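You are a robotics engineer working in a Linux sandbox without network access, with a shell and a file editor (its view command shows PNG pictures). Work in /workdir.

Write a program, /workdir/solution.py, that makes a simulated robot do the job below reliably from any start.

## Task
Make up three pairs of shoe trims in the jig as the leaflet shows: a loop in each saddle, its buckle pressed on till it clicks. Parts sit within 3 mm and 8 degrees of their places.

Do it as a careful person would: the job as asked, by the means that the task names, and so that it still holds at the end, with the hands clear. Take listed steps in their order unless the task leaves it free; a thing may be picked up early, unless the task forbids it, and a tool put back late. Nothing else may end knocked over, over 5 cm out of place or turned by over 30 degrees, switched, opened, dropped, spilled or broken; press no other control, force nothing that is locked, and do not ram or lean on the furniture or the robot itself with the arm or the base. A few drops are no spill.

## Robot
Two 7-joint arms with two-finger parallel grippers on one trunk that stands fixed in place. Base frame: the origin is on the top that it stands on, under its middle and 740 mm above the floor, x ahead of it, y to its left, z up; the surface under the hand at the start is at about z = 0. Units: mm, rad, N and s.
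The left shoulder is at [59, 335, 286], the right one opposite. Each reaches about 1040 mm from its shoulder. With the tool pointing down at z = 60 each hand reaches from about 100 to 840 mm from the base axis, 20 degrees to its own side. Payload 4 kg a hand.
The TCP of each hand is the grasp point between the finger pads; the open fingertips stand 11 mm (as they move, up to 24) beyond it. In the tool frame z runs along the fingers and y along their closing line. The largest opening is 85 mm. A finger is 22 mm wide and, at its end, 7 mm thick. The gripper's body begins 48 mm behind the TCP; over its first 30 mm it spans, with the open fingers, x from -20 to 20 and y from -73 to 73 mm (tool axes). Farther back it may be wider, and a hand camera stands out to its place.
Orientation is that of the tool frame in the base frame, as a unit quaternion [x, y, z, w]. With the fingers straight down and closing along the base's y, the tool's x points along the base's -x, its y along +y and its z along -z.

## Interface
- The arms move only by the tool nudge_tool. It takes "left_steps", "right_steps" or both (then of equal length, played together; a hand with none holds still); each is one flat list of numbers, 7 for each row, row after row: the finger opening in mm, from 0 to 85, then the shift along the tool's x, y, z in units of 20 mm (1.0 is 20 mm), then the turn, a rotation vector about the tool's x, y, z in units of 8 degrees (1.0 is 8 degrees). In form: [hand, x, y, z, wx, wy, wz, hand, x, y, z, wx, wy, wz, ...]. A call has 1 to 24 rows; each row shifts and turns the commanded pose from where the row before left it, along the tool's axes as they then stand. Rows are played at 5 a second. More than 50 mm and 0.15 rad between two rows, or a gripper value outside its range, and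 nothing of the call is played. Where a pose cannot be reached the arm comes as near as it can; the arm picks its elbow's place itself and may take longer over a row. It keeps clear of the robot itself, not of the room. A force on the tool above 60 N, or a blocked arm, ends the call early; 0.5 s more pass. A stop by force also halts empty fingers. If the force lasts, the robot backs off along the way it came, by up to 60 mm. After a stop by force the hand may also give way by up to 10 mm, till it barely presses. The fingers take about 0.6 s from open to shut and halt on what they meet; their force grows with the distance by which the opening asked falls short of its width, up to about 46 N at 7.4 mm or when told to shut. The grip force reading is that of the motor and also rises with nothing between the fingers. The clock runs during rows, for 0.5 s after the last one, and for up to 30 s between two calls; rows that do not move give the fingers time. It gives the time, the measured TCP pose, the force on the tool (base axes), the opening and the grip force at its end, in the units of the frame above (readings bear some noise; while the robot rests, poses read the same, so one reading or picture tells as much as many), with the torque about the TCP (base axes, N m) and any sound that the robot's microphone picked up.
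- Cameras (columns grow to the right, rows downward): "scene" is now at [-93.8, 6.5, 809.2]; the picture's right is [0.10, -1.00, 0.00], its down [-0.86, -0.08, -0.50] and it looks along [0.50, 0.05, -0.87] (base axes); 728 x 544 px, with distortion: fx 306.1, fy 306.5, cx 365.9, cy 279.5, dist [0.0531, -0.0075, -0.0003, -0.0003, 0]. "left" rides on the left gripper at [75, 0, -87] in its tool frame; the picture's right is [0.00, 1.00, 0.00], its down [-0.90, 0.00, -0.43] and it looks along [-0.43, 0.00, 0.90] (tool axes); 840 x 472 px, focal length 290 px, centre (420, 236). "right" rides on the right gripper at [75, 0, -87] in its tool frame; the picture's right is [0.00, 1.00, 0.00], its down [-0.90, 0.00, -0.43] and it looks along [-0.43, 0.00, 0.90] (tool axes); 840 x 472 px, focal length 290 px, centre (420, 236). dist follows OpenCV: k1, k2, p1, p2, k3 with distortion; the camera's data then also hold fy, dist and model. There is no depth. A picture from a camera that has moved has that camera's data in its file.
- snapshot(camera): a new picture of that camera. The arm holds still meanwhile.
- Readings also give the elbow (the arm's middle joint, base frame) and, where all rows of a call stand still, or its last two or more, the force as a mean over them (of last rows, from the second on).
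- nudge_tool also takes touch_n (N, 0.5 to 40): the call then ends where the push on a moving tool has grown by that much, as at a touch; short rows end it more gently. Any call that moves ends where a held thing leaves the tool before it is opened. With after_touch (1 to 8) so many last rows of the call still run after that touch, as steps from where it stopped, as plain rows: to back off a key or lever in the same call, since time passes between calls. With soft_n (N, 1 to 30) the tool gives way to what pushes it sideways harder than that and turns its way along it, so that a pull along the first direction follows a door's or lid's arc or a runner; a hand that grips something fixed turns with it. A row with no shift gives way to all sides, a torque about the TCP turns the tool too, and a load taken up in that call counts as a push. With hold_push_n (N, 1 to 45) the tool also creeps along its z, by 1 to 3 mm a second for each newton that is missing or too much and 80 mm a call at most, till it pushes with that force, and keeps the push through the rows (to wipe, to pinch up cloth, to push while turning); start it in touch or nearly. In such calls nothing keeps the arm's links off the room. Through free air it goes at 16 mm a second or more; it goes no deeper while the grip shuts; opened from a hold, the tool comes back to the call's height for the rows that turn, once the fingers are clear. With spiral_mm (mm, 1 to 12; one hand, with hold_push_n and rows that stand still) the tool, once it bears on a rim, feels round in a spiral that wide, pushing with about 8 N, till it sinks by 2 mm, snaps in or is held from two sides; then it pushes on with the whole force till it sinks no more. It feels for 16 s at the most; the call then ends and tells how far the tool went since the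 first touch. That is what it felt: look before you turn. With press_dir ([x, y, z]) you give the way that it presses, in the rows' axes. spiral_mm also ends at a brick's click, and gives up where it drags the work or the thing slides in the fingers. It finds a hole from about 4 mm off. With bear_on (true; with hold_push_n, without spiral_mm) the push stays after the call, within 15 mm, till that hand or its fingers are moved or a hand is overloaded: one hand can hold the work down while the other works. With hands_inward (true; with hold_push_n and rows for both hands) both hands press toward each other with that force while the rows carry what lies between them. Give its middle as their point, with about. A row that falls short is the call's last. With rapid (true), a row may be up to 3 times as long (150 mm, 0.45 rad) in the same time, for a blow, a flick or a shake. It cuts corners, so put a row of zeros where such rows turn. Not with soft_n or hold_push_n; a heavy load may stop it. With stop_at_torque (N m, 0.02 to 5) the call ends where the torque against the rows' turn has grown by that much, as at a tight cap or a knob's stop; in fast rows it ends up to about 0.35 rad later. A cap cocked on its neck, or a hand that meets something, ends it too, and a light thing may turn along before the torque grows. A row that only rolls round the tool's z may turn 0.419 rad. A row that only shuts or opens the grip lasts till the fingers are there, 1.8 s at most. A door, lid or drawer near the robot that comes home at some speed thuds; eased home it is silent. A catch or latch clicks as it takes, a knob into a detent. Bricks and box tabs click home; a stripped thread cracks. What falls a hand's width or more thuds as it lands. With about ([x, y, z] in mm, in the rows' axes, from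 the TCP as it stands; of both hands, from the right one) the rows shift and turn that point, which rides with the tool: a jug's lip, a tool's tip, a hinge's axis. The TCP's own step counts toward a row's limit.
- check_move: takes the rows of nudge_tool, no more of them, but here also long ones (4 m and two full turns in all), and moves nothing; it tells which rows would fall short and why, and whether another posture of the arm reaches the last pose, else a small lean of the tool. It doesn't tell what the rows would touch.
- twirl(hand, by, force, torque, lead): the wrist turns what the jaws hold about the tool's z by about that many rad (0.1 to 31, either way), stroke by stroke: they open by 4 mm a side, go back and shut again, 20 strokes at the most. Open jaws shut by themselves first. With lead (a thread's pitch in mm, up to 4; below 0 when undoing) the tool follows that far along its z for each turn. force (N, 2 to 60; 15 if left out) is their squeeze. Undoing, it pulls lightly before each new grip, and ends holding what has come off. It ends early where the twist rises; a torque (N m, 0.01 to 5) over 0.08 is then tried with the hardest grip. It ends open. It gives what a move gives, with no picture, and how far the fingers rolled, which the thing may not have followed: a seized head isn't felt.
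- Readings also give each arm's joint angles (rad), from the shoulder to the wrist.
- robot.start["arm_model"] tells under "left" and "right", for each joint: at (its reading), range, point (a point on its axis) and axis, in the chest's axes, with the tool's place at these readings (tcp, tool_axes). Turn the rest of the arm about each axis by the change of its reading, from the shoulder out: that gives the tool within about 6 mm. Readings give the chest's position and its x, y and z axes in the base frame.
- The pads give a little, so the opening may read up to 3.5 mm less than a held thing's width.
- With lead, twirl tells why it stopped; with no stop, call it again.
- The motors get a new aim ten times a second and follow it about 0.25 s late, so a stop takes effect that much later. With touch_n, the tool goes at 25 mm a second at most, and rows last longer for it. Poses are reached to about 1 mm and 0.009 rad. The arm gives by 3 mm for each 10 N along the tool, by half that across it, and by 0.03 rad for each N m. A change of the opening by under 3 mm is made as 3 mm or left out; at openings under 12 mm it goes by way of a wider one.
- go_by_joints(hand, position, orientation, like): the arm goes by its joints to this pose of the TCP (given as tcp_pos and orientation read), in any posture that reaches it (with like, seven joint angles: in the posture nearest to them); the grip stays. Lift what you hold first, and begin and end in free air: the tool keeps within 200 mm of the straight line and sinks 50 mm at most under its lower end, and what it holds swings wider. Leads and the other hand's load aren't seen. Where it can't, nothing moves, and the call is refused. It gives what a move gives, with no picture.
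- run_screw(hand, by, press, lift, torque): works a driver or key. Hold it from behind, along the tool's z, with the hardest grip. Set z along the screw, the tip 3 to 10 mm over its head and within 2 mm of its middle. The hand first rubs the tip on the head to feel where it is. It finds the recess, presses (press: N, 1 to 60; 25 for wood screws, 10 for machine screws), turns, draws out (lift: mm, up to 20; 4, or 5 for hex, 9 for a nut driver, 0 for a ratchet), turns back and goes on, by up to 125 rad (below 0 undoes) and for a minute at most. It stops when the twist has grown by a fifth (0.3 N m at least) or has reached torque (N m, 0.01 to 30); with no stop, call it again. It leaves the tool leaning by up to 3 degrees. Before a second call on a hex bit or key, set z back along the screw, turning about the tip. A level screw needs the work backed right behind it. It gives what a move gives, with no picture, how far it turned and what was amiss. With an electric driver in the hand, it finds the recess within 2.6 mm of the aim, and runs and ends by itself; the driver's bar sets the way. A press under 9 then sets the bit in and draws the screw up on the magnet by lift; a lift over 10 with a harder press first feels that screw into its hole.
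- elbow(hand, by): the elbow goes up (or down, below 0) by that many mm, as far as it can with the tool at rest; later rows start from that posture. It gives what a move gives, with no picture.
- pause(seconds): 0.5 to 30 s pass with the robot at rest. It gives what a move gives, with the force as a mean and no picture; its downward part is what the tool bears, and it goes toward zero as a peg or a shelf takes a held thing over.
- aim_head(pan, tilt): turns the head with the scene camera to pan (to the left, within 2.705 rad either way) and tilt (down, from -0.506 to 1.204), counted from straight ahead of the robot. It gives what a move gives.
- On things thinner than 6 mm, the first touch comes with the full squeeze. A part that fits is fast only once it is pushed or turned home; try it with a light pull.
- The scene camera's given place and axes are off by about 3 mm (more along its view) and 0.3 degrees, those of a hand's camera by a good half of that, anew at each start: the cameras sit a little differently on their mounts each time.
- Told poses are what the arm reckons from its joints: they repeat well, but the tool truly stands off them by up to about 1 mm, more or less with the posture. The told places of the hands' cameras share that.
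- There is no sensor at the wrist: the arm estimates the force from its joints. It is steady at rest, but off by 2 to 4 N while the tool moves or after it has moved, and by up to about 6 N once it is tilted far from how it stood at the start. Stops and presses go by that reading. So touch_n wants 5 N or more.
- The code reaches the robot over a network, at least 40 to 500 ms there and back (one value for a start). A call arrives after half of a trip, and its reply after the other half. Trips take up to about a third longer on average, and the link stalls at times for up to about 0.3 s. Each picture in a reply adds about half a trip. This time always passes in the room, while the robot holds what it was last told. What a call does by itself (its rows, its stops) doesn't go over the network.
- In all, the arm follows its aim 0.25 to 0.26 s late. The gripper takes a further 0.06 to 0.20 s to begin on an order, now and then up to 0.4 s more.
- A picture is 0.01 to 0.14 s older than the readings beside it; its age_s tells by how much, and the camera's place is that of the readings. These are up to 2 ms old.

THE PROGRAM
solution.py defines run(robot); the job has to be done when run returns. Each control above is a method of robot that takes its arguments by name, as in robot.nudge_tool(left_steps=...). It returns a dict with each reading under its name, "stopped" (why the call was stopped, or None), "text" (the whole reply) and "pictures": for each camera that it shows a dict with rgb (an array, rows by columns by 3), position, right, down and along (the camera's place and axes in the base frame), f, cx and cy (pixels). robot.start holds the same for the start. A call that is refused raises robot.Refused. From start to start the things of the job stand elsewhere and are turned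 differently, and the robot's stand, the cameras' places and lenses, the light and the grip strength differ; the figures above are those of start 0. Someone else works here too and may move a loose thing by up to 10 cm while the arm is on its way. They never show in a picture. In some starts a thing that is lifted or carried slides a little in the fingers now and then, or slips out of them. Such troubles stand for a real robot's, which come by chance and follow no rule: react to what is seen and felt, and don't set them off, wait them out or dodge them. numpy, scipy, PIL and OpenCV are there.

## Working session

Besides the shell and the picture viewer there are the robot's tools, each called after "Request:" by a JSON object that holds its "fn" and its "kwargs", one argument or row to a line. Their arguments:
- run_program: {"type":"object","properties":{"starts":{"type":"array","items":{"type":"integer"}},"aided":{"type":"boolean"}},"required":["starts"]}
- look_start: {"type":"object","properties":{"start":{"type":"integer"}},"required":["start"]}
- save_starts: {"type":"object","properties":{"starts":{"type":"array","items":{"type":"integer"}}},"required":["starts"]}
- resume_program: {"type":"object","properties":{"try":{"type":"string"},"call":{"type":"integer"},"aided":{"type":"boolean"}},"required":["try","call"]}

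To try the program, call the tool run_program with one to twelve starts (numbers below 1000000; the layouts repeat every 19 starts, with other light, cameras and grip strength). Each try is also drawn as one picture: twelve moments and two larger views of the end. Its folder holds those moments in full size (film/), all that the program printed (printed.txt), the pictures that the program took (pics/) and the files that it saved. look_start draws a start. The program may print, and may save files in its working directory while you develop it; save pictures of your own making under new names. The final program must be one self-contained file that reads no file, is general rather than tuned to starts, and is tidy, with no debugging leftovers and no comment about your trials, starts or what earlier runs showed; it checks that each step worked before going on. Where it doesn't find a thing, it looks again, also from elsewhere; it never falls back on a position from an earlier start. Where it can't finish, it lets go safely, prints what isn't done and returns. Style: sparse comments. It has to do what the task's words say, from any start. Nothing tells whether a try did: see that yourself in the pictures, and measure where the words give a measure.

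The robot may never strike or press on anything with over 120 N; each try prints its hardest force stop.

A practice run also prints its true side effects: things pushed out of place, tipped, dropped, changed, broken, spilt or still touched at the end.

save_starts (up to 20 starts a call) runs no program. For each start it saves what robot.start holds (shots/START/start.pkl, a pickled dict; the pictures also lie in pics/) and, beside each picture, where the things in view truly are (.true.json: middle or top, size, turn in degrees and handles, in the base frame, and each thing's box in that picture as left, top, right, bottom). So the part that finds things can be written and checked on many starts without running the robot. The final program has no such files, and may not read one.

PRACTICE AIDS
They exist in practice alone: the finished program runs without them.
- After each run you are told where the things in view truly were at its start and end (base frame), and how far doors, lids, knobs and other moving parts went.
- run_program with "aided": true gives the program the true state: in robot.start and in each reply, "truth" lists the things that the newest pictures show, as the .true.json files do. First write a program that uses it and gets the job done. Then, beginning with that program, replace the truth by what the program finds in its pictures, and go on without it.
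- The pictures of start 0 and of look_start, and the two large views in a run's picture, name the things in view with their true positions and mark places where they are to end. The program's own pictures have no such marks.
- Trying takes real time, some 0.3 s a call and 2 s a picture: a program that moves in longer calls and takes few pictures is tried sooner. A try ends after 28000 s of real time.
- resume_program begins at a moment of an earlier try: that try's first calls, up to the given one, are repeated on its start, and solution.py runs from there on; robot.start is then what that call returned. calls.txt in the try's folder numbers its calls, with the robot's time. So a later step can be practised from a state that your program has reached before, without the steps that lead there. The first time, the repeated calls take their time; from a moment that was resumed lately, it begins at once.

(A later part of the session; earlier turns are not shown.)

```bash
cd /workdir && wc -l src/*.py && cat src/p1_geom.py src/p2_view.py src/p3_shapes.py
```

```text
   72 src/p1_geom.py
   94 src/p2_view.py
  132 src/p3_shapes.py
  247 src/p4_match.py
  184 src/p5_room.py
  144 src/p6_arm.py
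  220 src/p7_plan.py
  453 src/p8_job.py
 1546 total
"""Make up three pairs of shoe trims: a loop into each saddle of the jig, then a buckle onto each loop.

Lengths are in mm, poses are 4 x 4 matrices in the base frame, and most helpers work on stacks of them.
"""
import copy
import itertools

import cv2
import numpy as np
from scipy.interpolate import CubicSpline
from scipy.ndimage import grey_opening
from scipy.spatial.transform import Rotation

X, Y, Z = np.eye(3)
DEG = np.pi / 180


# ---------------------------------------------------------------- poses

def pose(shift=(0, 0, 0), turn=(0, 0, 0)):
    """The pose with this translation and rotation vector."""
    shift, turn = np.broadcast_arrays(np.asarray(shift, float), np.asarray(turn, float))
    T = np.zeros(shift.shape[:-1] + (4, 4))
    T[..., :3, :3] = Rotation.from_rotvec(turn.reshape(-1, 3).copy()).as_matrix().reshape(T[..., :3, :3].shape)
    T[..., :3, 3], T[..., 3, 3] = shift, 1
    return T


def spin(axis, angle):
    return pose(turn=np.asarray(angle)[..., None] * axis)


def frame(x, y, z, origin):
    T = np.zeros(np.shape(x)[:-1] + (4, 4))
    T[..., :3, :], T[..., 3, 3] = np.stack(np.broadcast_arrays(x, y, z, origin), -1), 1
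    return T


def inv(T):
    return np.linalg.inv(T)


def moved(T, points):
    return points @ np.swapaxes(T[..., :3, :3], -1, -2) + T[..., None, :3, 3]


def turned(T, vectors):
    return vectors @ np.swapaxes(T[..., :3, :3], -1, -2)


def rotvec(T):
    return Rotation.from_matrix(T[:3, :3]).as_rotvec()


def yaw(T):
    return np.arctan2(T[1, 0], T[0, 0])


def norm(v):
    return np.linalg.norm(v, axis=-1)


def unit(v):
    return v / np.maximum(norm(v), 1e-9)[..., None]


def dot(a, b):
    return (a * b).sum(-1)


def grid(*axes):
    return np.array(list(itertools.product(*axes)), float)


# ---------------------------------------------------------------- pictures

AREA = (-120, 680, -820, 820)
CAMERA = frame(Y, unit(np.array([-.9027, 0, -.4303])), unit(np.array([-.4303, 0, .9027])), np.array([75, 0, -87.4]))


def fingertip(opening):
    """How far the fingertips stand beyond the TCP."""
    return np.interp(opening, [0, 15, 29, 40, 55, 70, 85], [23.8, 24.1, 23.5, 22.3, 19.9, 16.2, 10.8])


def cells(area, step):
    return np.stack(np.meshgrid(np.arange(area[0], area[1], step), np.arange(area[2], area[3], step), indexing='ij'), -1)


def within(value, low, high, soft):
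    return np.clip(np.minimum(value - low, high - value) / soft + .5, 0, 1)


# Each colour is a range of redness, yellowness and lightness, as logarithms and relative to the table.
COLOURS = {
    'red': lambda r, y, l: within(r, .42, 9, .2) * within(y, -9, .2, .15),
    'tan': lambda r, y, l: within(r - .35 * y, .02, .1, .03) * within(y, .11, .36, .06) * within(l, -.8, 9, .2),
    'black': lambda r, y, l: within(r, -.1, .12, .08) * within(y - .6 * r, -.3, -.03, .07) * within(l, -9, -.45, .4),
    'gold': lambda r, y, l: within(y - 1.3 * r, .16, 9, .12) * within(r, -.03, .45, .05),
    'silver': lambda r, y, l: within(r, -.12, .1, .06) * within(y - .3 * r, -.25, -.025, .04) * within(l, -.35, 9, .25),
    'table': lambda r, y, l: within(r, -.06, .06, .03) * within(y, -.05, .07, .03) * within(l, -.6, .45, .2),
}


class Lens:
    """What is learnt about one camera: how it sits on its mount, and the colour it gives the table."""

    def __init__(self):
        self.offset, self.table = np.eye(4), None

    def learn_table(self, views):
        tops = [view.from_above(view.rgb, (80, 460, -550, 550), 5, 0) for view in views]
        colours = np.concatenate([top[known] for top, known in tops]).astype(float)
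        colours = colours[colours.max(1) < 1.55 * colours.min(1)]
        self.table = np.median(colours, 0)
        for _ in range(4):
            self.table = colours[(abs(np.log((colours + 1) / self.table)) < .2).all(1)].mean(0)


class View:
    def __init__(self, picture, lens, opening=None):
        self.rgb, self.lens, self.opening = picture['rgb'], lens, opening
        self.told = frame(*(np.array(picture[k], float) for k in ('right', 'down', 'along', 'position')))
        self.focal = np.array([picture['f'], picture.get('fy', picture['f'])])
        self.centre = np.array([picture['cx'], picture['cy']]) - .5
        self.radial = picture.get('dist', (0, 0))[:2]
        self.image = cv2.GaussianBlur(self.rgb.astype('f4'), (0, 0), .6)
        self.likenesses = {}

    def likeness(self, colour):
        """How like this colour each pixel is, from 0 to 255."""
        if colour not in self.likenesses:
            r, g, b = np.moveaxis(np.log((self.image + 3) / self.lens.table.astype('f4')), -1, 0)
            self.likenesses[colour] = (255 * COLOURS[colour](r - g, g - b, g)).astype('u1')
        return self.likenesses[colour]

    @property
    def camera(self):
        return self.told @ self.lens.offset

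    def pixels(self, points):
        p = moved(inv(self.camera), points)
        a = p[..., :2] / np.maximum(p[..., 2:], 1)
        r2 = np.minimum(dot(a, a), 4)[..., None]
        return self.centre + self.focal * a * (1 + self.radial[0] * r2 + self.radial[1] * r2 ** 2)

    def shows(self, uv):
        """Which pixels lie in the picture and clear of the fingers."""
        ok = ((uv > 4) & (uv < np.array(self.rgb.shape[1::-1]) - 5)).all(-1)
        if self.opening is None:
            return ok
        tip = moved(inv(CAMERA), np.array([[11, 0, fingertip(self.opening)]]))[0]
        a = (uv - self.centre) / self.focal
        between = (abs(a[..., 0]) < (self.opening / 2 + 1) / 135) & (a[..., 1] < .5)
        return ok & ((a[..., 1] < tip[1] / tip[2] - .015) | between)

    def sample(self, image, uv):
        flat = uv.reshape(-1, uv.shape[-2], 2).astype('f4')
        out = cv2.remap(image, flat, None, cv2.INTER_LINEAR, borderMode=cv2.BORDER_REPLICATE)
        return out.reshape(uv.shape[:-1] + image.shape[2:])

    def from_above(self, image, area, step, z):
        """The image as it would look from straight above if all lay at height z, and where that is known."""
        xy = cells(area, step)
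        uv = self.pixels(np.dstack([xy, np.full(xy.shape[:2], z)]))
        return self.sample(image, uv), self.shows(uv)


# ---------------------------------------------------------------- shapes

def mirrored(items):
    """Pairs of points together with their mirror images in x and in y."""
    return np.concatenate([np.array(items, float) * [sx, sy, 1] for sx in (1, -1) for sy in (1, -1)])


def rectangle(x0, x1, y0, y1, z):
    corners = np.array([[x0, y0, z], [x1, y0, z], [x1, y1, z], [x0, y1, z]], float)
    return np.stack([corners, np.roll(corners, -1, 0)], 1)


def dotted(lines, spacing):
    """Points along straight lines, and the direction at each."""
    points, tangents = [], []
    for a, b in lines:
        n = max(1, round(norm(b - a) / spacing))
        points.append(a + (b - a) * (np.arange(n)[:, None] + .5) / n)
        tangents.append(np.tile(unit(b - a), (n, 1)))
    return np.concatenate(points), np.concatenate(tangents)


class Fixture:
    """A thing made of boxes that stands on the table and is recognised by its upper edges.

    Edges above a given height run anticlockwise round something bright.
    """

    def __init__(self, boxes, lines, levels, bright_above=np.inf):
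        self.boxes, self.levels = np.sort(boxes, 1), levels
        self.points, self.tangents = dotted(lines, 6)
        self.bright = self.points[:, 2] > bright_above
        self.sides, self.firmness = np.ones((1, len(self.points)), bool), 1e9

    def hides(self, eye, points):
        ray, eye = (points - eye)[..., None, :] + 1e-9, eye[..., None, :]
        a, b = (self.boxes[:, 0] + .3 - eye) / ray, (self.boxes[:, 1] - .3 - eye) / ray
        enter, leave = np.minimum(a, b).max(-1), np.maximum(a, b).min(-1)
        return ((enter < leave) & (enter < .995)).any(-1)

    def outline(self, eye):
        return self.points, self.tangents, ~self.hides(eye, self.points)


SADDLES = grid((44, -44), (64, 0, -64), (0,))
SADDLE_BOXES = mirrored([[(35.2, -1, 0), (37.4, 19.1, 33)], [(25.4, 17, 0), (37.4, 19.1, 33)], [(25.4, -1, 0), (37.4, 19.1, 26)],
                         [(-1, -1, 0), (26, 9.9, 26)], [(11, -1, 0), (22, 8.8, 30.2)]])
SADDLE_RIMS = np.concatenate([rectangle(x - 1.1, x + 1.1, -17, 17, 33)[1::2] for x in (36.3, -36.3)]
                             + [rectangle(x - 4.6, x + 4.6, y - 1.05, y + 1.05, 33)[::2] for x, y in grid((30, -30), (18.05, -18.05))])
JIG = Fixture(np.concatenate([[[(-106, -100, 0), (93, 100, 12)]]] + [SADDLE_BOXES + s for s in SADDLES]),
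              np.concatenate([rectangle(-105.9, 93.1, -99.7, 99.7, 11.3), rectangle(-102.6, -86.5, -60, 60, 12.5)]
                             + [SADDLE_RIMS + s for s in SADDLES]), levels=(12, 33), bright_above=12)
REST = Fixture(np.array([[(-95, -80, 0), (95, 80, 6)]] + [[(-88, y - 9, 0), (88, y + 9, 18)] for y in (-60, 0, 60)], float),
               np.concatenate([rectangle(-95, 95, -79.7, 79.7, 5.5)] + [rectangle(-88, 88, y - 8.8, y + 8.8, 17.8) for y in (-60, 0, 60)]),
               levels=(6, 18))


class Part:
    """A small part, recognised by the outline of its rims. Its length lies along x and its face looks along z.

    Each rim point has a tangent, an outward direction, and a cross-section: half width, half height and rounding.
    """

    def __init__(self, name, rims, face, skin, firmness, seat, sure):
        self.name, self.face, self.skin, self.firmness, self.seat, self.sure = name, face, skin, firmness, seat, sure
        self.points, tangents, outward, self.sections = (np.concatenate([np.broadcast_to(rim[k], rim[0].shape) for rim in rims])
                                                         for k in range(4))
        self.tangents = unit(tangents)
        self.outward = unit(outward - dot(outward, self.tangents)[:, None] * self.tangents)
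        self.upward = np.cross(self.tangents, self.outward)
        outer = (dot(self.outward, self.points) > 9) & (norm(self.points) > 11.6)
        self.sides = (np.array([X, -X, Y, -Y]) @ self.outward.T > .7) & outer
        self.box, self.bright = grid(*zip(skin.min(0), skin.max(0))), np.zeros(len(self.points), bool)

    def squeezed(self, axis, width):
        """The part as it looks when it is pinched to this width along that axis."""
        part, scale = copy.copy(self), np.ones(3)
        scale[axis] = min(1, width / np.ptp(self.skin[:, axis]))
        part.points, part.face = self.points * scale, self.face * scale
        return part

    def outline(self, eye):
        """The outline as seen from there, with tangents that all run the same way round."""
        normal = unit(np.cross(self.tangents, eye - self.points))
        side = np.sign(dot(normal, self.outward))[..., None]
        facing = np.sign(dot(eye - self.points, self.upward))[..., None]
        wide, high, rounding = self.sections.T[..., None]
        points = self.points + wide * self.outward + high * facing * self.upward + rounding * side * normal
        return points, -self.tangents * side, np.ones(points.shape[:-1], bool)


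def loop_arch(x, y=0, lower=0):
    x, y = np.broadcast_arrays(x, y)
    return np.stack([x, y, 6 - 6.2 * (x / 30) ** 2 - .4 * (x / 30) ** 4 - lower], -1)


def loop_shape():
    x = np.linspace(-29, 29, 17)
    sides = [(loop_arch(x, s * 14.52, 1.35), loop_arch(x + .1) - loop_arch(x), s * Y, (0, 1.3, 0)) for s in (1, -1)]
    ends = [(grid((s * 30.3,), np.linspace(-12, 12, 8), (-3.4,)), Y, s * X, (0, 0, 2.5)) for s in (1, -1)]
    face = loop_arch(*grid(np.linspace(-26, 26, 7), (-10, -4, 4, 10)).T, 1.3)
    top = loop_arch(*grid(np.linspace(-32.8, 32.8, 95), np.linspace(-14.5, 14.5, 43)).T)
    under = np.where(abs(top[:, :1]) > 27, top * [1, 1, 0] - 6 * Z, top - 2.7 * Z)
    return Part('loop', sides + ends, face, np.concatenate([top, under]), firmness=300, seat=32, sure=.65)


def buckle_shape():
    knots = np.array([(25.1, 0), (24.45, 4.5), (21, 8.6), (15, 11.2), (9, 11.95), (4, 11.17), (0, 11)])
    knots = np.concatenate([knots, knots[-2::-1] * [-1, 1]])
    curve = CubicSpline(np.arange(25), np.concatenate([knots, knots[-2::-1] * [1, -1]]), bc_type='periodic')

    def arch(xy):
        return np.column_stack([xy, 1.5 - 4.65 * (xy[:, 0] / 25) ** 2])

    u = np.arange(.3, 24, .6)
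    centre, tangents = arch(curve(u)), unit(arch(curve(u + .01)) - arch(curve(u - .01)))
    outward, inner = np.cross(tangents, Z), abs(centre[:, 0]) > 11
    rims = [(centre, tangents, outward, (.35, 0, 2.05)), (centre[inner], tangents[inner], -outward[inner], (.35, 0, 2.05))]
    for s in (1, -1):
        rims += [(grid((s * 10.5,), (-4, -1.5, 1.5, 4), (2.6,)), Y, s * X, 0), (grid((-9, -6, 6, 9), (s * 5.55,), (3.1,)), X, s * Y, 0),
                 (grid((s * 3.6,), (-7.3, 7.3), (2.9,)), Y, s * X, 0)]
    plate = arch(np.concatenate([curve(np.arange(0, 24, .1)) * [1.1, 1.21] * k for k in np.linspace(0, 1, 40)]))
    skin = np.concatenate([plate + 2.3 * Z, np.maximum(plate - 1.5 * Z, [-99, -99, -4.65])])
    return Part('buckle', rims, centre + Z, skin, firmness=10, seat=38, sure=.45)


LOOP, BUCKLE = loop_shape(), buckle_shape()

# The leaflet's colours for the jig's three columns, from left to right as seen from its label.
WANTED = {LOOP: ('tan', 'black', 'red'), BUCKLE: ('black', 'silver', 'gold')}
```

```bash
cd /workdir && cat src/p4_match.py src/p5_room.py
```

```text
# ---------------------------------------------------------------- finding things

def edge_field(views, area, step, z):
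    """The direction of the edges that lie at height z, as a doubled angle, averaged over the views."""
    total, count = 0, 0
    for view in views:
        top, known = view.from_above(view.image, area, step, z)
        top = np.log(top + 20)
        gx, gy = cv2.Sobel(top, -1, 0, 1) / 8, cv2.Sobel(top, -1, 1, 0) / 8
        xx, yy, xy = dot(gx, gx), dot(gy, gy), dot(gx, gy)
        total = total + np.dstack([xx - yy, 2 * xy]) * (known / (xx + yy + .04 ** 2))[..., None]
        count = count + known
    return (total / np.maximum(count, 1)[..., None]).astype('f4')


def match(field, points, weights, step, blur):
    """For every cell, the weighted sum of the field at these points when they are placed there."""
    half = int(norm(points[:, :2]).max() / step) + 2
    kernel = np.zeros((2 * half + 1, 2 * half + 1), 'f4')
    np.add.at(kernel, tuple(np.round(points[:, :2] / step + half).astype(int).T), weights)
    return cv2.GaussianBlur(cv2.filter2D(field, -1, kernel, borderType=cv2.BORDER_CONSTANT), (0, 0), blur / step)


def edge_match(field, points, tangents, step):
    angle = 2 * np.arctan2(tangents[:, 1], tangents[:, 0])
    return -sum(match(field[..., c], points, wave(angle), step, step / 2) for c, wave in enumerate((np.cos, np.sin)))


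def colour_field(views, colour, area, step, z):
    """How much of this colour there is at height z, trusting near and steep views the most."""
    total, count = 0, 1e-3
    for view in views:
        top, known = view.from_above(view.likeness(colour), area, step, z)
        eye = view.camera[:3, 3]
        weight = known * (eye[2] / (dot(cells(area, step) - eye[:2], cells(area, step) - eye[:2]) + eye[2] ** 2) * 300) ** 2
        total, count = total + weight * top / 255, count + weight
    return (total / count).astype('f4')


def peaks(scores, area, step, yaws, count, apart):
    """The best places in a stack of score maps, one map for each yaw: a list of (score, pose)."""
    best, xy, found = scores.max(0), cells(area, step), []
    for _ in range(count):
        i = np.unravel_index(best.argmax(), best.shape)
        found.append((best[i], pose([*xy[i], 0], Z * yaws[scores[:, i[0], i[1]].argmax()])))
        best = np.where(norm(xy - xy[i]) < apart, -np.inf, best)
    return found


def spot_fixture(shape, views, area, step, yaws, count=1):
    level = abs(shape.points[:, 2:] - shape.levels).argmin(1)
    fields = [edge_field(views, area, step, z) for z in shape.levels]
    scores = np.array([sum(edge_match(field, moved(T, shape.points[level == k]), turned(T, shape.tangents[level == k]), step)
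                           for k, field in enumerate(fields)) for T in spin(Z, yaws)])
    return peaks(scores / len(shape.points), area, step, yaws, count, 120)


def spot_part(shape, colour, views, area, step, z, count=1):
    field, yaws = colour_field(views, colour, area, step, z), np.arange(0, 180, 12) * DEG
    beside = shape.points + 5.5 * shape.outward
    beside = beside[abs(beside[:, :2]).max(1) > 17]
    points = np.concatenate([shape.face, beside])
    weights = np.r_[np.full(len(shape.face), 1 / len(shape.face)), np.full(len(beside), -.8 / len(beside))]
    scores = np.array([match(field, moved(T, points), weights, step, 1.5) for T in spin(Z, yaws)])
    return [(score, pose(Z * z) @ T) for score, T in peaks(scores, area, step, yaws, count, 26)]


def tints(colour):
    """Weights for lightness and two hues. Silver's highlights would outshine its outline."""
    return np.array([[.12 if colour == 'silver' else .3] * 3, [3, -3, 0], [0, 2, -2]], 'f4').T


def edge_hints(view, shape, points, tangents, reach, colour=None):
    """Search across each model edge for the edge in the picture.

    Gives how many pixels away it is, how that changes as the point moves, and how strong the edge is.
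    """
    camera = view.camera
    uv = view.pixels(points)
    along = unit(view.pixels(points + .2 * tangents) - uv)
    across = along[..., ::-1] * [1, -1]
    p = moved(inv(camera), points)
    depth = np.maximum(p[..., 2:], 1)
    rate = turned(camera, np.concatenate([across, -dot(across, p[..., :2])[..., None] / depth], -1)) * view.focal[0] / depth
    step = .5 if reach < 4 else 1
    steps = np.arange(-reach - 3, reach + 3.01, step)
    line = uv[..., None, :] + steps[:, None] * across[..., None, :]
    profile = sum(view.sample(view.image, line + k * along[..., None, :]) for k in (-1, 0, 1)) / 3
    if shape is BUCKLE:
        slope = contrast = norm(np.gradient(np.log(profile + 10) @ tints(colour), step, axis=-2))
    else:
        slope = norm(np.gradient(profile, step, axis=-2))
        contrast = slope / (profile.mean(-1) + 25)
    crest = (slope >= np.roll(slope, 1, -1)) & (slope >= np.roll(slope, -1, -1)) & (abs(steps) <= reach)
    merit = crest * np.minimum(contrast, .3 if shape is BUCKLE else .15) * np.exp(-(steps / reach) ** 2)
    merit[shape.bright[:, None] & (np.gradient(profile.sum(-1), axis=-1) < 0)] *= .1
    if colour:
        like, k = view.sample(view.likeness(colour), line) / 255, round(1.5 / step)
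        merit = merit * (.15 + .85 * np.clip(np.roll(like, k, -1) - .6 * np.roll(like, -k, -1), 0, 1))
    k = np.clip(merit.argmax(-1), 1, len(steps) - 2)[..., None]
    before, at, after = (np.take_along_axis(slope, k + d, -1)[..., 0] for d in (-1, 0, 1))
    offset = steps[k[..., 0]] + step * np.clip(.5 * (before - after) / np.minimum(before - 2 * at + after, -1e-6), -1, 1)
    return offset, rate, np.clip(merit.max(-1) / .06, 0, 1), view.shows(uv) & (p[..., 2] > 30)


def solve(jacobian, offsets, weights, scale, stiffness):
    """A robust least-squares step."""
    step = np.zeros(jacobian.shape[:-2] + jacobian.shape[-1:])
    for width in (3 * scale, scale, scale, scale):
        w = weights / (1 + ((offsets - dot(jacobian, step[..., None, :])) / width) ** 2) ** 2
        weighted = np.swapaxes(jacobian * w[..., None], -1, -2)
        step = np.linalg.solve(weighted @ jacobian + np.diag(stiffness), weighted @ offsets[..., None])[..., 0]
    return step


def twist_rates(T, points, rate):
    """How the offsets change as the frame T shifts along and turns about its own axes."""
    rate = turned(inv(T), rate)
    return np.concatenate([rate, np.cross(moved(inv(T), points), rate)], -1)


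FLAT = np.array([.1, .1, 1e9, 1e12, 1e12, 100])
LEVEL = np.array([.3, .3, .3, 1e12, 1e12, 100])
PLANAR = np.array([.3, .3, 1e9, 1e12, 1e12, 100])
PINCHED = np.array([.3, .3, .3, 1e12, 100, 100])
FREE = np.array([.3, .3, .3, 100, 100, 100])
NUDGES = pose(np.array([(0, 0, 0), X, -X, Y, -Y]))


def calibrate(lens, views, jig):
    """Fit the camera's seat on the hand and the jig's pose together. Gives that pose and the share of edges that agree."""
    for reach in (6, 6, 4, 3, 3, 2, 1.5, 1.5):
        found = []
        for view in views:
            points, tangents, visible = JIG.outline(moved(inv(jig), view.camera[None, :3, 3]))
            points = moved(jig, points)
            offset, rate, strength, shown = edge_hints(view, JIG, points, turned(jig, tangents), reach)
            rates = np.hstack([twist_rates(jig, points, rate), -twist_rates(view.camera, points, rate)])
            found.append((rates, offset, strength * visible * shown, visible * shown))
        rates, offsets, weights, counted = map(np.concatenate, zip(*found))
        step = solve(rates, offsets, weights, reach / 3, np.r_[FLAT, 1, 1, 1, 3e4, 3e4, 3e4])
        jig, lens.offset = jig @ pose(step[:3], step[3:6]), lens.offset @ pose(step[6:9], step[9:])
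    return jig, (weights * (abs(offsets) < .6)).sum() / max(counted.sum(), 1)


def refine(shape, views, poses, reaches, stiffness=FREE, colour=None):
    """Pull each of the poses onto the edges in the views. Gives them, and how well each point of the outline agrees.

    A seventh unknown lets the outline swell or shrink, since shiny rims look thinner than they are.
    """
    for reach in reaches:
        found = []
        for view in views:
            points, tangents, visible = shape.outline(moved(inv(poses), view.camera[None, :3, 3]))
            points = moved(poses, points)
            offset, rate, strength, shown = edge_hints(view, shape, points, turned(poses, tangents), reach, colour)
            rates = np.concatenate([twist_rates(poses, points, rate), norm(rate)[..., None]], -1)
            found.append((rates, offset, strength * visible * shown, visible * shown))
        rates, offsets, weights, counted = (np.concatenate(column, 1) for column in zip(*found))
        step = solve(rates, offsets, weights, reach / 3, np.r_[stiffness, shape.firmness * len(views)])
        poses = poses @ pose(step[:, :3], step[:, 3:6])
    agree = weights * np.exp(-((offsets - dot(rates, step[:, None])) / .8) ** 2)
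    sides = np.tile(shape.sides, len(views)).astype(float)
    seen = counted @ sides.T
    weakest = np.where(seen > 2, agree @ sides.T / np.maximum(seen, 1), 1).min(1)
    overall = agree.sum(1) / np.maximum(counted.sum(1), .5 * len(shape.points))
    return poses, overall * np.sqrt(np.minimum(1, weakest / .35 + .1))


def adjusted(shape, views, T, limit):
    """The fixture's pose as these views have it, or the given one if they don't show it well within the limit."""
    if not views:
        return T
    poses, scores = refine(shape, views, T @ NUDGES @ NUDGES, (4, 3, 2, 2), FLAT)
    scores[norm(poses[:, :3, 3] - T[:3, 3]) > limit] = 0
    return poses[scores.argmax()] if scores.max() > .3 else T


def around(T, radius):
    return T[0, 3] - radius, T[0, 3] + radius, T[1, 3] - radius, T[1, 3] + radius


def coloured(shape, colour, views, poses):
    """How much of the part's face has this colour."""
    uv = [view.pixels(moved(poses, shape.face)) for view in views]
    shown = np.array([view.shows(p) for view, p in zip(views, uv)])
    like = np.array([view.sample(view.likeness(colour), p) / 255 for view, p in zip(views, uv)])
    return (like * shown).sum((0, 2)) / np.maximum(shown.sum((0, 2)), len(shape.face) / 3)


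LEANS = pose(turn=np.array([(0, 0, 0), (22, 0, 0), (-22, 0, 0), (0, 18, 0), (0, -18, 0), (50, 0, 0), (-50, 0, 0)]) * DEG)
LIES = np.concatenate([LEANS, spin(X, np.pi) @ LEANS])
ROLLS = spin(X, np.arange(0, 360, 18) * DEG)


def levelled(T):
    """The same pose with its tilt taken out."""
    return pose(T[:3, 3], Z * yaw(T))


def best_fit(shape, colour, views, poses, stages, stiffness=FREE):
    """Refine the poses in stages of (reaches, how many to keep). Gives the best one and its score."""
    for reaches, keep in stages:
        poses, agree = refine(shape, views, poses, reaches, stiffness, colour)
        scores = agree * np.sqrt(coloured(shape, colour, views, poses))
        best = np.argsort(-scores)[:keep]
        poses, scores = poses[best], scores[best]
    return poses[0], scores[0]


def blob(colour, views, near, radius):
    """The middle and the long axis of the space near there that has this colour in all views."""
    across = np.arange(-radius - 30, radius + 31, 2)
    points = np.stack(np.meshgrid(near[0, 3] + across, near[1, 3] + across, np.arange(0, 64, 2)), -1)
    like = np.min([view.sample(cv2.dilate(view.likeness(colour), None), view.pixels(points)) for view in views], 0) / 255
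    points, like, centre = points[like > .3], like[like > .3], near[:3, 3]
    for _ in range(4):
        weights = like * np.exp(-(norm(points - centre) / 34) ** 4)
        if weights.sum() < 5:
            return near
        centre = weights @ points / weights.sum()
    along = np.linalg.eigh(np.cov((points - centre)[:, :2].T, aweights=weights))[1][:, 1]
    return pose(centre, Z * np.arctan2(along[1], along[0]))


def fit_part(shape, colour, views, near, radius=24):
    """Find the part near there, however it lies. Gives its pose and a score."""
    spots = [spot_part(shape, colour, views, around(near, radius + 45), 1.5, z, 3) for z in (6, 15, 24, 33)]
    spots = sorted(((s, T) for level in spots for s, T in level if norm(T[:2, 3] - near[:2, 3]) < radius), key=lambda spot: -spot[0])
    spots = np.array([T for _, T in spots[:2]] + [levelled(near)])
    starts = np.concatenate([*(spots[:, None] @ LIES), blob(colour, views, near, radius) @ ROLLS, near[None]])
    T, score = best_fit(shape, colour, views, starts, (((8, 6, 5), 12), ((4, 3, 3), 4), ((2, 2, 2), 1)))
    if shape is BUCKLE:
        starts = np.concatenate([levelled(T) @ NUDGES, spots])
        flat, flat_score = best_fit(shape, colour, views, starts, (((4, 3, 3, 2, 2), 1),), LEVEL)
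        if flat_score > .86 * score:
            return flat, flat_score
    return T, score


def best_views(views, T, count=3):
    """The nearest views that show this place whole."""
    rim = moved(pose(T[:3, 3]), ring(28, 0))
    showing = [view for view in views if view.shows(view.pixels(rim)).mean() > .8]
    return sorted(showing, key=lambda view: norm(view.camera[:3, 3] - T[:3, 3]))[:count]


# ---------------------------------------------------------------- keeping clear

def ring(radius, z):
    angle = np.arange(8) * np.pi / 4
    return np.stack([radius * np.cos(angle), radius * np.sin(angle), np.full(8, z)], 1)


def paired(points, opening):
    one = points + [0, opening / 2, fingertip(opening)]
    return np.concatenate([one, one * [1, -1, 1]])


def fingertips(opening):
    return paired(grid((-11, -5.5, 0, 5.5, 11), (0, 3.5, 7), (0,)), opening)


def fingers(opening):
    """Points on the two fingers, in the tool frame."""
    shaft = np.concatenate([grid((-11, 11), (0, 7), (-5, -12, -20, -29)), grid((-8, 0, 8), (13,), (-5, -12, -20, -29)),
                            grid((-18, 0, 18), (2, 20), (-38,)), grid((-13, 13), (33,), (-42,))])
    return np.concatenate([fingertips(opening), paired(shaft, opening)])


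HAND_BODY = np.concatenate([grid((-20, 20), (-35, 0, 35), (-48,)), grid((-14, 14), (-73, 73), (-55, -90)),
                            grid((63, 92), (-16, 16), (-83,)), grid((102,), (-16, 16), (-105,)),
                            grid((-57,), (-20, 20), (-80, -120)), grid((50, 85), (-52, 0, 52), (-140,)),
                            ring(40, -100), ring(40, -150), ring(44, -200), ring(46, -255), ring(48, -310)])


def disc(radius):
    return cv2.getStructuringElement(cv2.MORPH_ELLIPSE, (2 * radius + 1,) * 2)


def index(points):
    i = np.clip(np.round(points[..., 0] - AREA[0]), 0, AREA[1] - AREA[0] - 1)
    j = np.clip(np.round(points[..., 1] - AREA[2]), 0, AREA[3] - AREA[2] - 1)
    return i.astype(int), j.astype(int)


def gap(heights, points):
    """How far the lowest of these points is above what lies under it."""
    return (points[..., 2] - heights[index(points)]).min(-1)


def robot_heights():
    xy = cells(AREA, 1)
    heights = np.zeros(xy.shape[:2], 'f4')
    heights[norm(xy) < 48] = 100
    heights[(xy[..., 0] < -15) & (abs(xy[..., 1]) < 30)] = 900
    heights[norm(abs(xy - [60, 0]) - [0, 330]) < 48] = 340
    return heights


def leaflet_heights(view, beyond):
    """The leaflets are the white things behind the jig; they lean back from their lower edges."""
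    area, step = (beyond, AREA[1], AREA[2], AREA[3]), 4
    top, known = view.from_above(view.rgb / view.lens.table, area, step, 0)
    white = ((top.min(2) > 1.22) & (top.max(2) < 1.3 * top.min(2)) & known).astype('u1')
    white = cv2.morphologyEx(white, cv2.MORPH_CLOSE, np.ones((5, 5), 'u1'))
    white = cv2.morphologyEx(white, cv2.MORPH_OPEN, np.ones((3, 5), 'u1'))
    front = grey_opening(np.where(white.any(0), beyond + step * white.argmax(0), AREA[1] - 30), 25).repeat(step)
    return np.clip(2.2 * (np.arange(AREA[0], AREA[1])[:, None] - front + 8), 0, 275).astype('f4')


def stamp_fixture(heights, shape, T):
    for low, high in shape.boxes[np.argsort(shape.boxes[:, 1, 2])]:
        corners = moved(T, rectangle(low[0], high[0], low[1], high[1], 0)[:, 0])
        corners = np.round((corners[:, 1::-1] - [AREA[2], AREA[0]]) * 16).astype('i4')
        cv2.fillConvexPoly(heights, corners, float(high[2]), shift=4)


class Item:
    def __init__(self, shape, colour, T, score=1):
        self.shape, self.colour, self.pose, self.score = shape, colour, T, score

    def like(self, other):
        return self.shape is other.shape and self.colour == other.colour

    def distance(self, T):
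        return norm(self.pose[:3, 3] - T[:3, 3])


class Room:
    """What stands on the table, as far as it is known."""

    def __init__(self, scene, jig):
        self.jig, self.rests, self.loose, self.seated, self.traces = jig, [], [], {}, []
        self.walls = np.maximum(robot_heights(), leaflet_heights(scene, jig[0, 3] + 90))
        self.clutter = np.zeros_like(self.walls)
        self.ceiling = np.maximum(cv2.dilate(self.walls, disc(12)) + 12, 72)

    def seat(self, shape, saddle):
        return self.jig @ pose(SADDLES[saddle] + Z * shape.seat)

    def heights(self, without=()):
        heights = np.zeros_like(self.walls)
        for shape, T in [(REST, T) for T in self.rests] + [(JIG, self.jig)]:
            stamp_fixture(heights, shape, T)
        for item in [*self.loose, *self.seated.values()]:
            if item not in without:
                skin = moved(item.pose, item.shape.skin)
                np.maximum.at(heights, index(skin), skin[:, 2])
        return np.maximum(heights, self.walls)

    def in_place(self, item, saddle):
        error = inv(self.seat(item.shape, saddle)) @ item.pose
        return (norm(error[:2, 3]) < 2.2 and abs(error[2, 3]) < (2.3 if item.shape is LOOP else 4)
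                and abs(error[0, 1]) < 5 * DEG and error[2, 2] > np.cos(8 * DEG))

    def trace(self, item, T):
        self.traces.append(Item(item.shape, item.colour, T))

    def trust(self, item):
        """The item's score against that of a clear sighting. A poorer one will do where such a part may have fallen."""
        expected = any(item.like(trace) and norm((item.pose - trace.pose)[:2, 3]) < 130 for trace in self.traces)
        return item.score / item.shape.sure * (1.7 if expected else 1)

    def covered(self, saddle):
        """Whether a buckle hides this saddle's loop."""
        return any(item.shape is BUCKLE and item.distance(self.seat(BUCKLE, saddle)) < 30 for item in [*self.loose, *self.seated.values()])

    def taken_for_seated(self, item):
        """Whether this is only another sighting of a part that is already in the jig."""
        return any(item.distance(other.pose) < 14 for other in self.seated.values()
                   if item.shape is LOOP or other.shape is BUCKLE or other.colour == item.colour)

    def settle(self, item, views):
        """Correct the fit: a buckle on level ground lies flat, and no part lies inside what bears it."""
        heights, skin = self.heights([item, *self.loose]), item.shape.skin
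        if item.shape is BUCKLE and abs(item.pose[2, 2]) > np.cos(14 * DEG):
            face_up = item.pose[2, 2] > 0
            flat = levelled(item.pose) @ spin(X, 0 if face_up else np.pi)
            ground = heights[index(moved(flat, np.array([X, -X]) * (25 if face_up else 6)))]
            excess = moved(flat, skin)[:, 2].min() - ground[0]
            if ground[0] == ground[1] < 20 and abs(excess) < 4.5:
                item.pose = best_fit(BUCKLE, item.colour, views, pose(-Z * excess) @ flat @ NUDGES, (((4, 3, 3, 2, 2), 1),), PLANAR)[0]
        item.pose = pose(Z * np.clip(-.3 - gap(cv2.erode(heights, disc(2)), moved(item.pose, skin)), 0, 3)) @ item.pose

    def find_rests(self, views, area):
        spots = spot_fixture(REST, views, area, 2.5, np.arange(0, 180, 3) * DEG, 5)
        spots = [T for score, T in spots if score > .3 and norm(T[:3, 3] - self.jig[:3, 3]) > 130]
        self.rests = [adjusted(REST, best_views(views, T, 4), T, 7) for T in spots]

    def follow_rests(self, views, item):
        """Note where the rests near this part now stand; what lies on them has moved with them."""
        for rest in self.rests:
            if item.distance(rest) < 160:
                (score, T), = spot_fixture(REST, views, around(rest, 140), 2.5, yaw(rest) + np.arange(-9, 10, 3) * DEG)
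                T = adjusted(REST, views, T if score > .3 and norm(T[:3, 3] - rest[:3, 3]) < 35 else rest, 7)
                for other in self.loose:
                    if (abs((inv(rest) @ other.pose)[:2, 3]) < REST.boxes[0, 1, :2]).all():
                        other.pose = T @ inv(rest) @ other.pose
                rest[:] = T

    def find_parts(self, views, area):
        found = []
        for shape, colours in WANTED.items():
            for colour in colours:
                spots = spot_part(shape, colour, views, area, 2, 14 if shape is LOOP else 22, 16)
                spots = [T for hint, T in spots if hint > .12 and self.walls[index(T[:3, 3])] < 15][:8]
                for trace in [trace for trace in self.traces if trace.shape is shape and trace.colour == colour][-2:]:
                    nearby = spot_part(shape, colour, views, around(trace.pose, 130), 2, 20, 5)
                    spots += [T for hint, T in nearby if hint > .04 and all(norm((T - other)[:2, 3]) > 12 for other in spots)]
                for T in spots:
                    if best_views(views, T):
                        found.append(Item(shape, colour, *fit_part(shape, colour, best_views(views, T), T)))
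        self.loose = []
        for item in sorted(found, key=lambda item: -item.score / item.shape.sure):
            known = any(item.distance(other.pose) < 16 or (item.colour == other.colour and item.distance(other.pose) < 27)
                        for other in self.loose)
            if self.trust(item) > .45 and -3 < item.pose[2, 3] < 80 and not known and not self.taken_for_seated(item):
                self.loose.append(item)
                self.settle(item, best_views(views, item.pose) or views[:1])

    def find_clutter(self, views, area):
        """Whatever is neither bare table nor known counts as an obstacle, and so does what was not seen."""
        bare = np.zeros(self.walls.shape, bool)
        seen = (colour_field(views, 'table', area, 2, 0) > .35).repeat(2, 0).repeat(2, 1)
        i, j = index(np.array([area[0], area[2]]))
        bare[i:i + seen.shape[0], j:j + seen.shape[1]] = seen
        unknown = ~bare & (cv2.dilate(self.heights(), disc(12)) == 0)
        self.clutter = 66 * cv2.morphologyEx(unknown.astype('f4'), cv2.MORPH_OPEN, disc(3))
```

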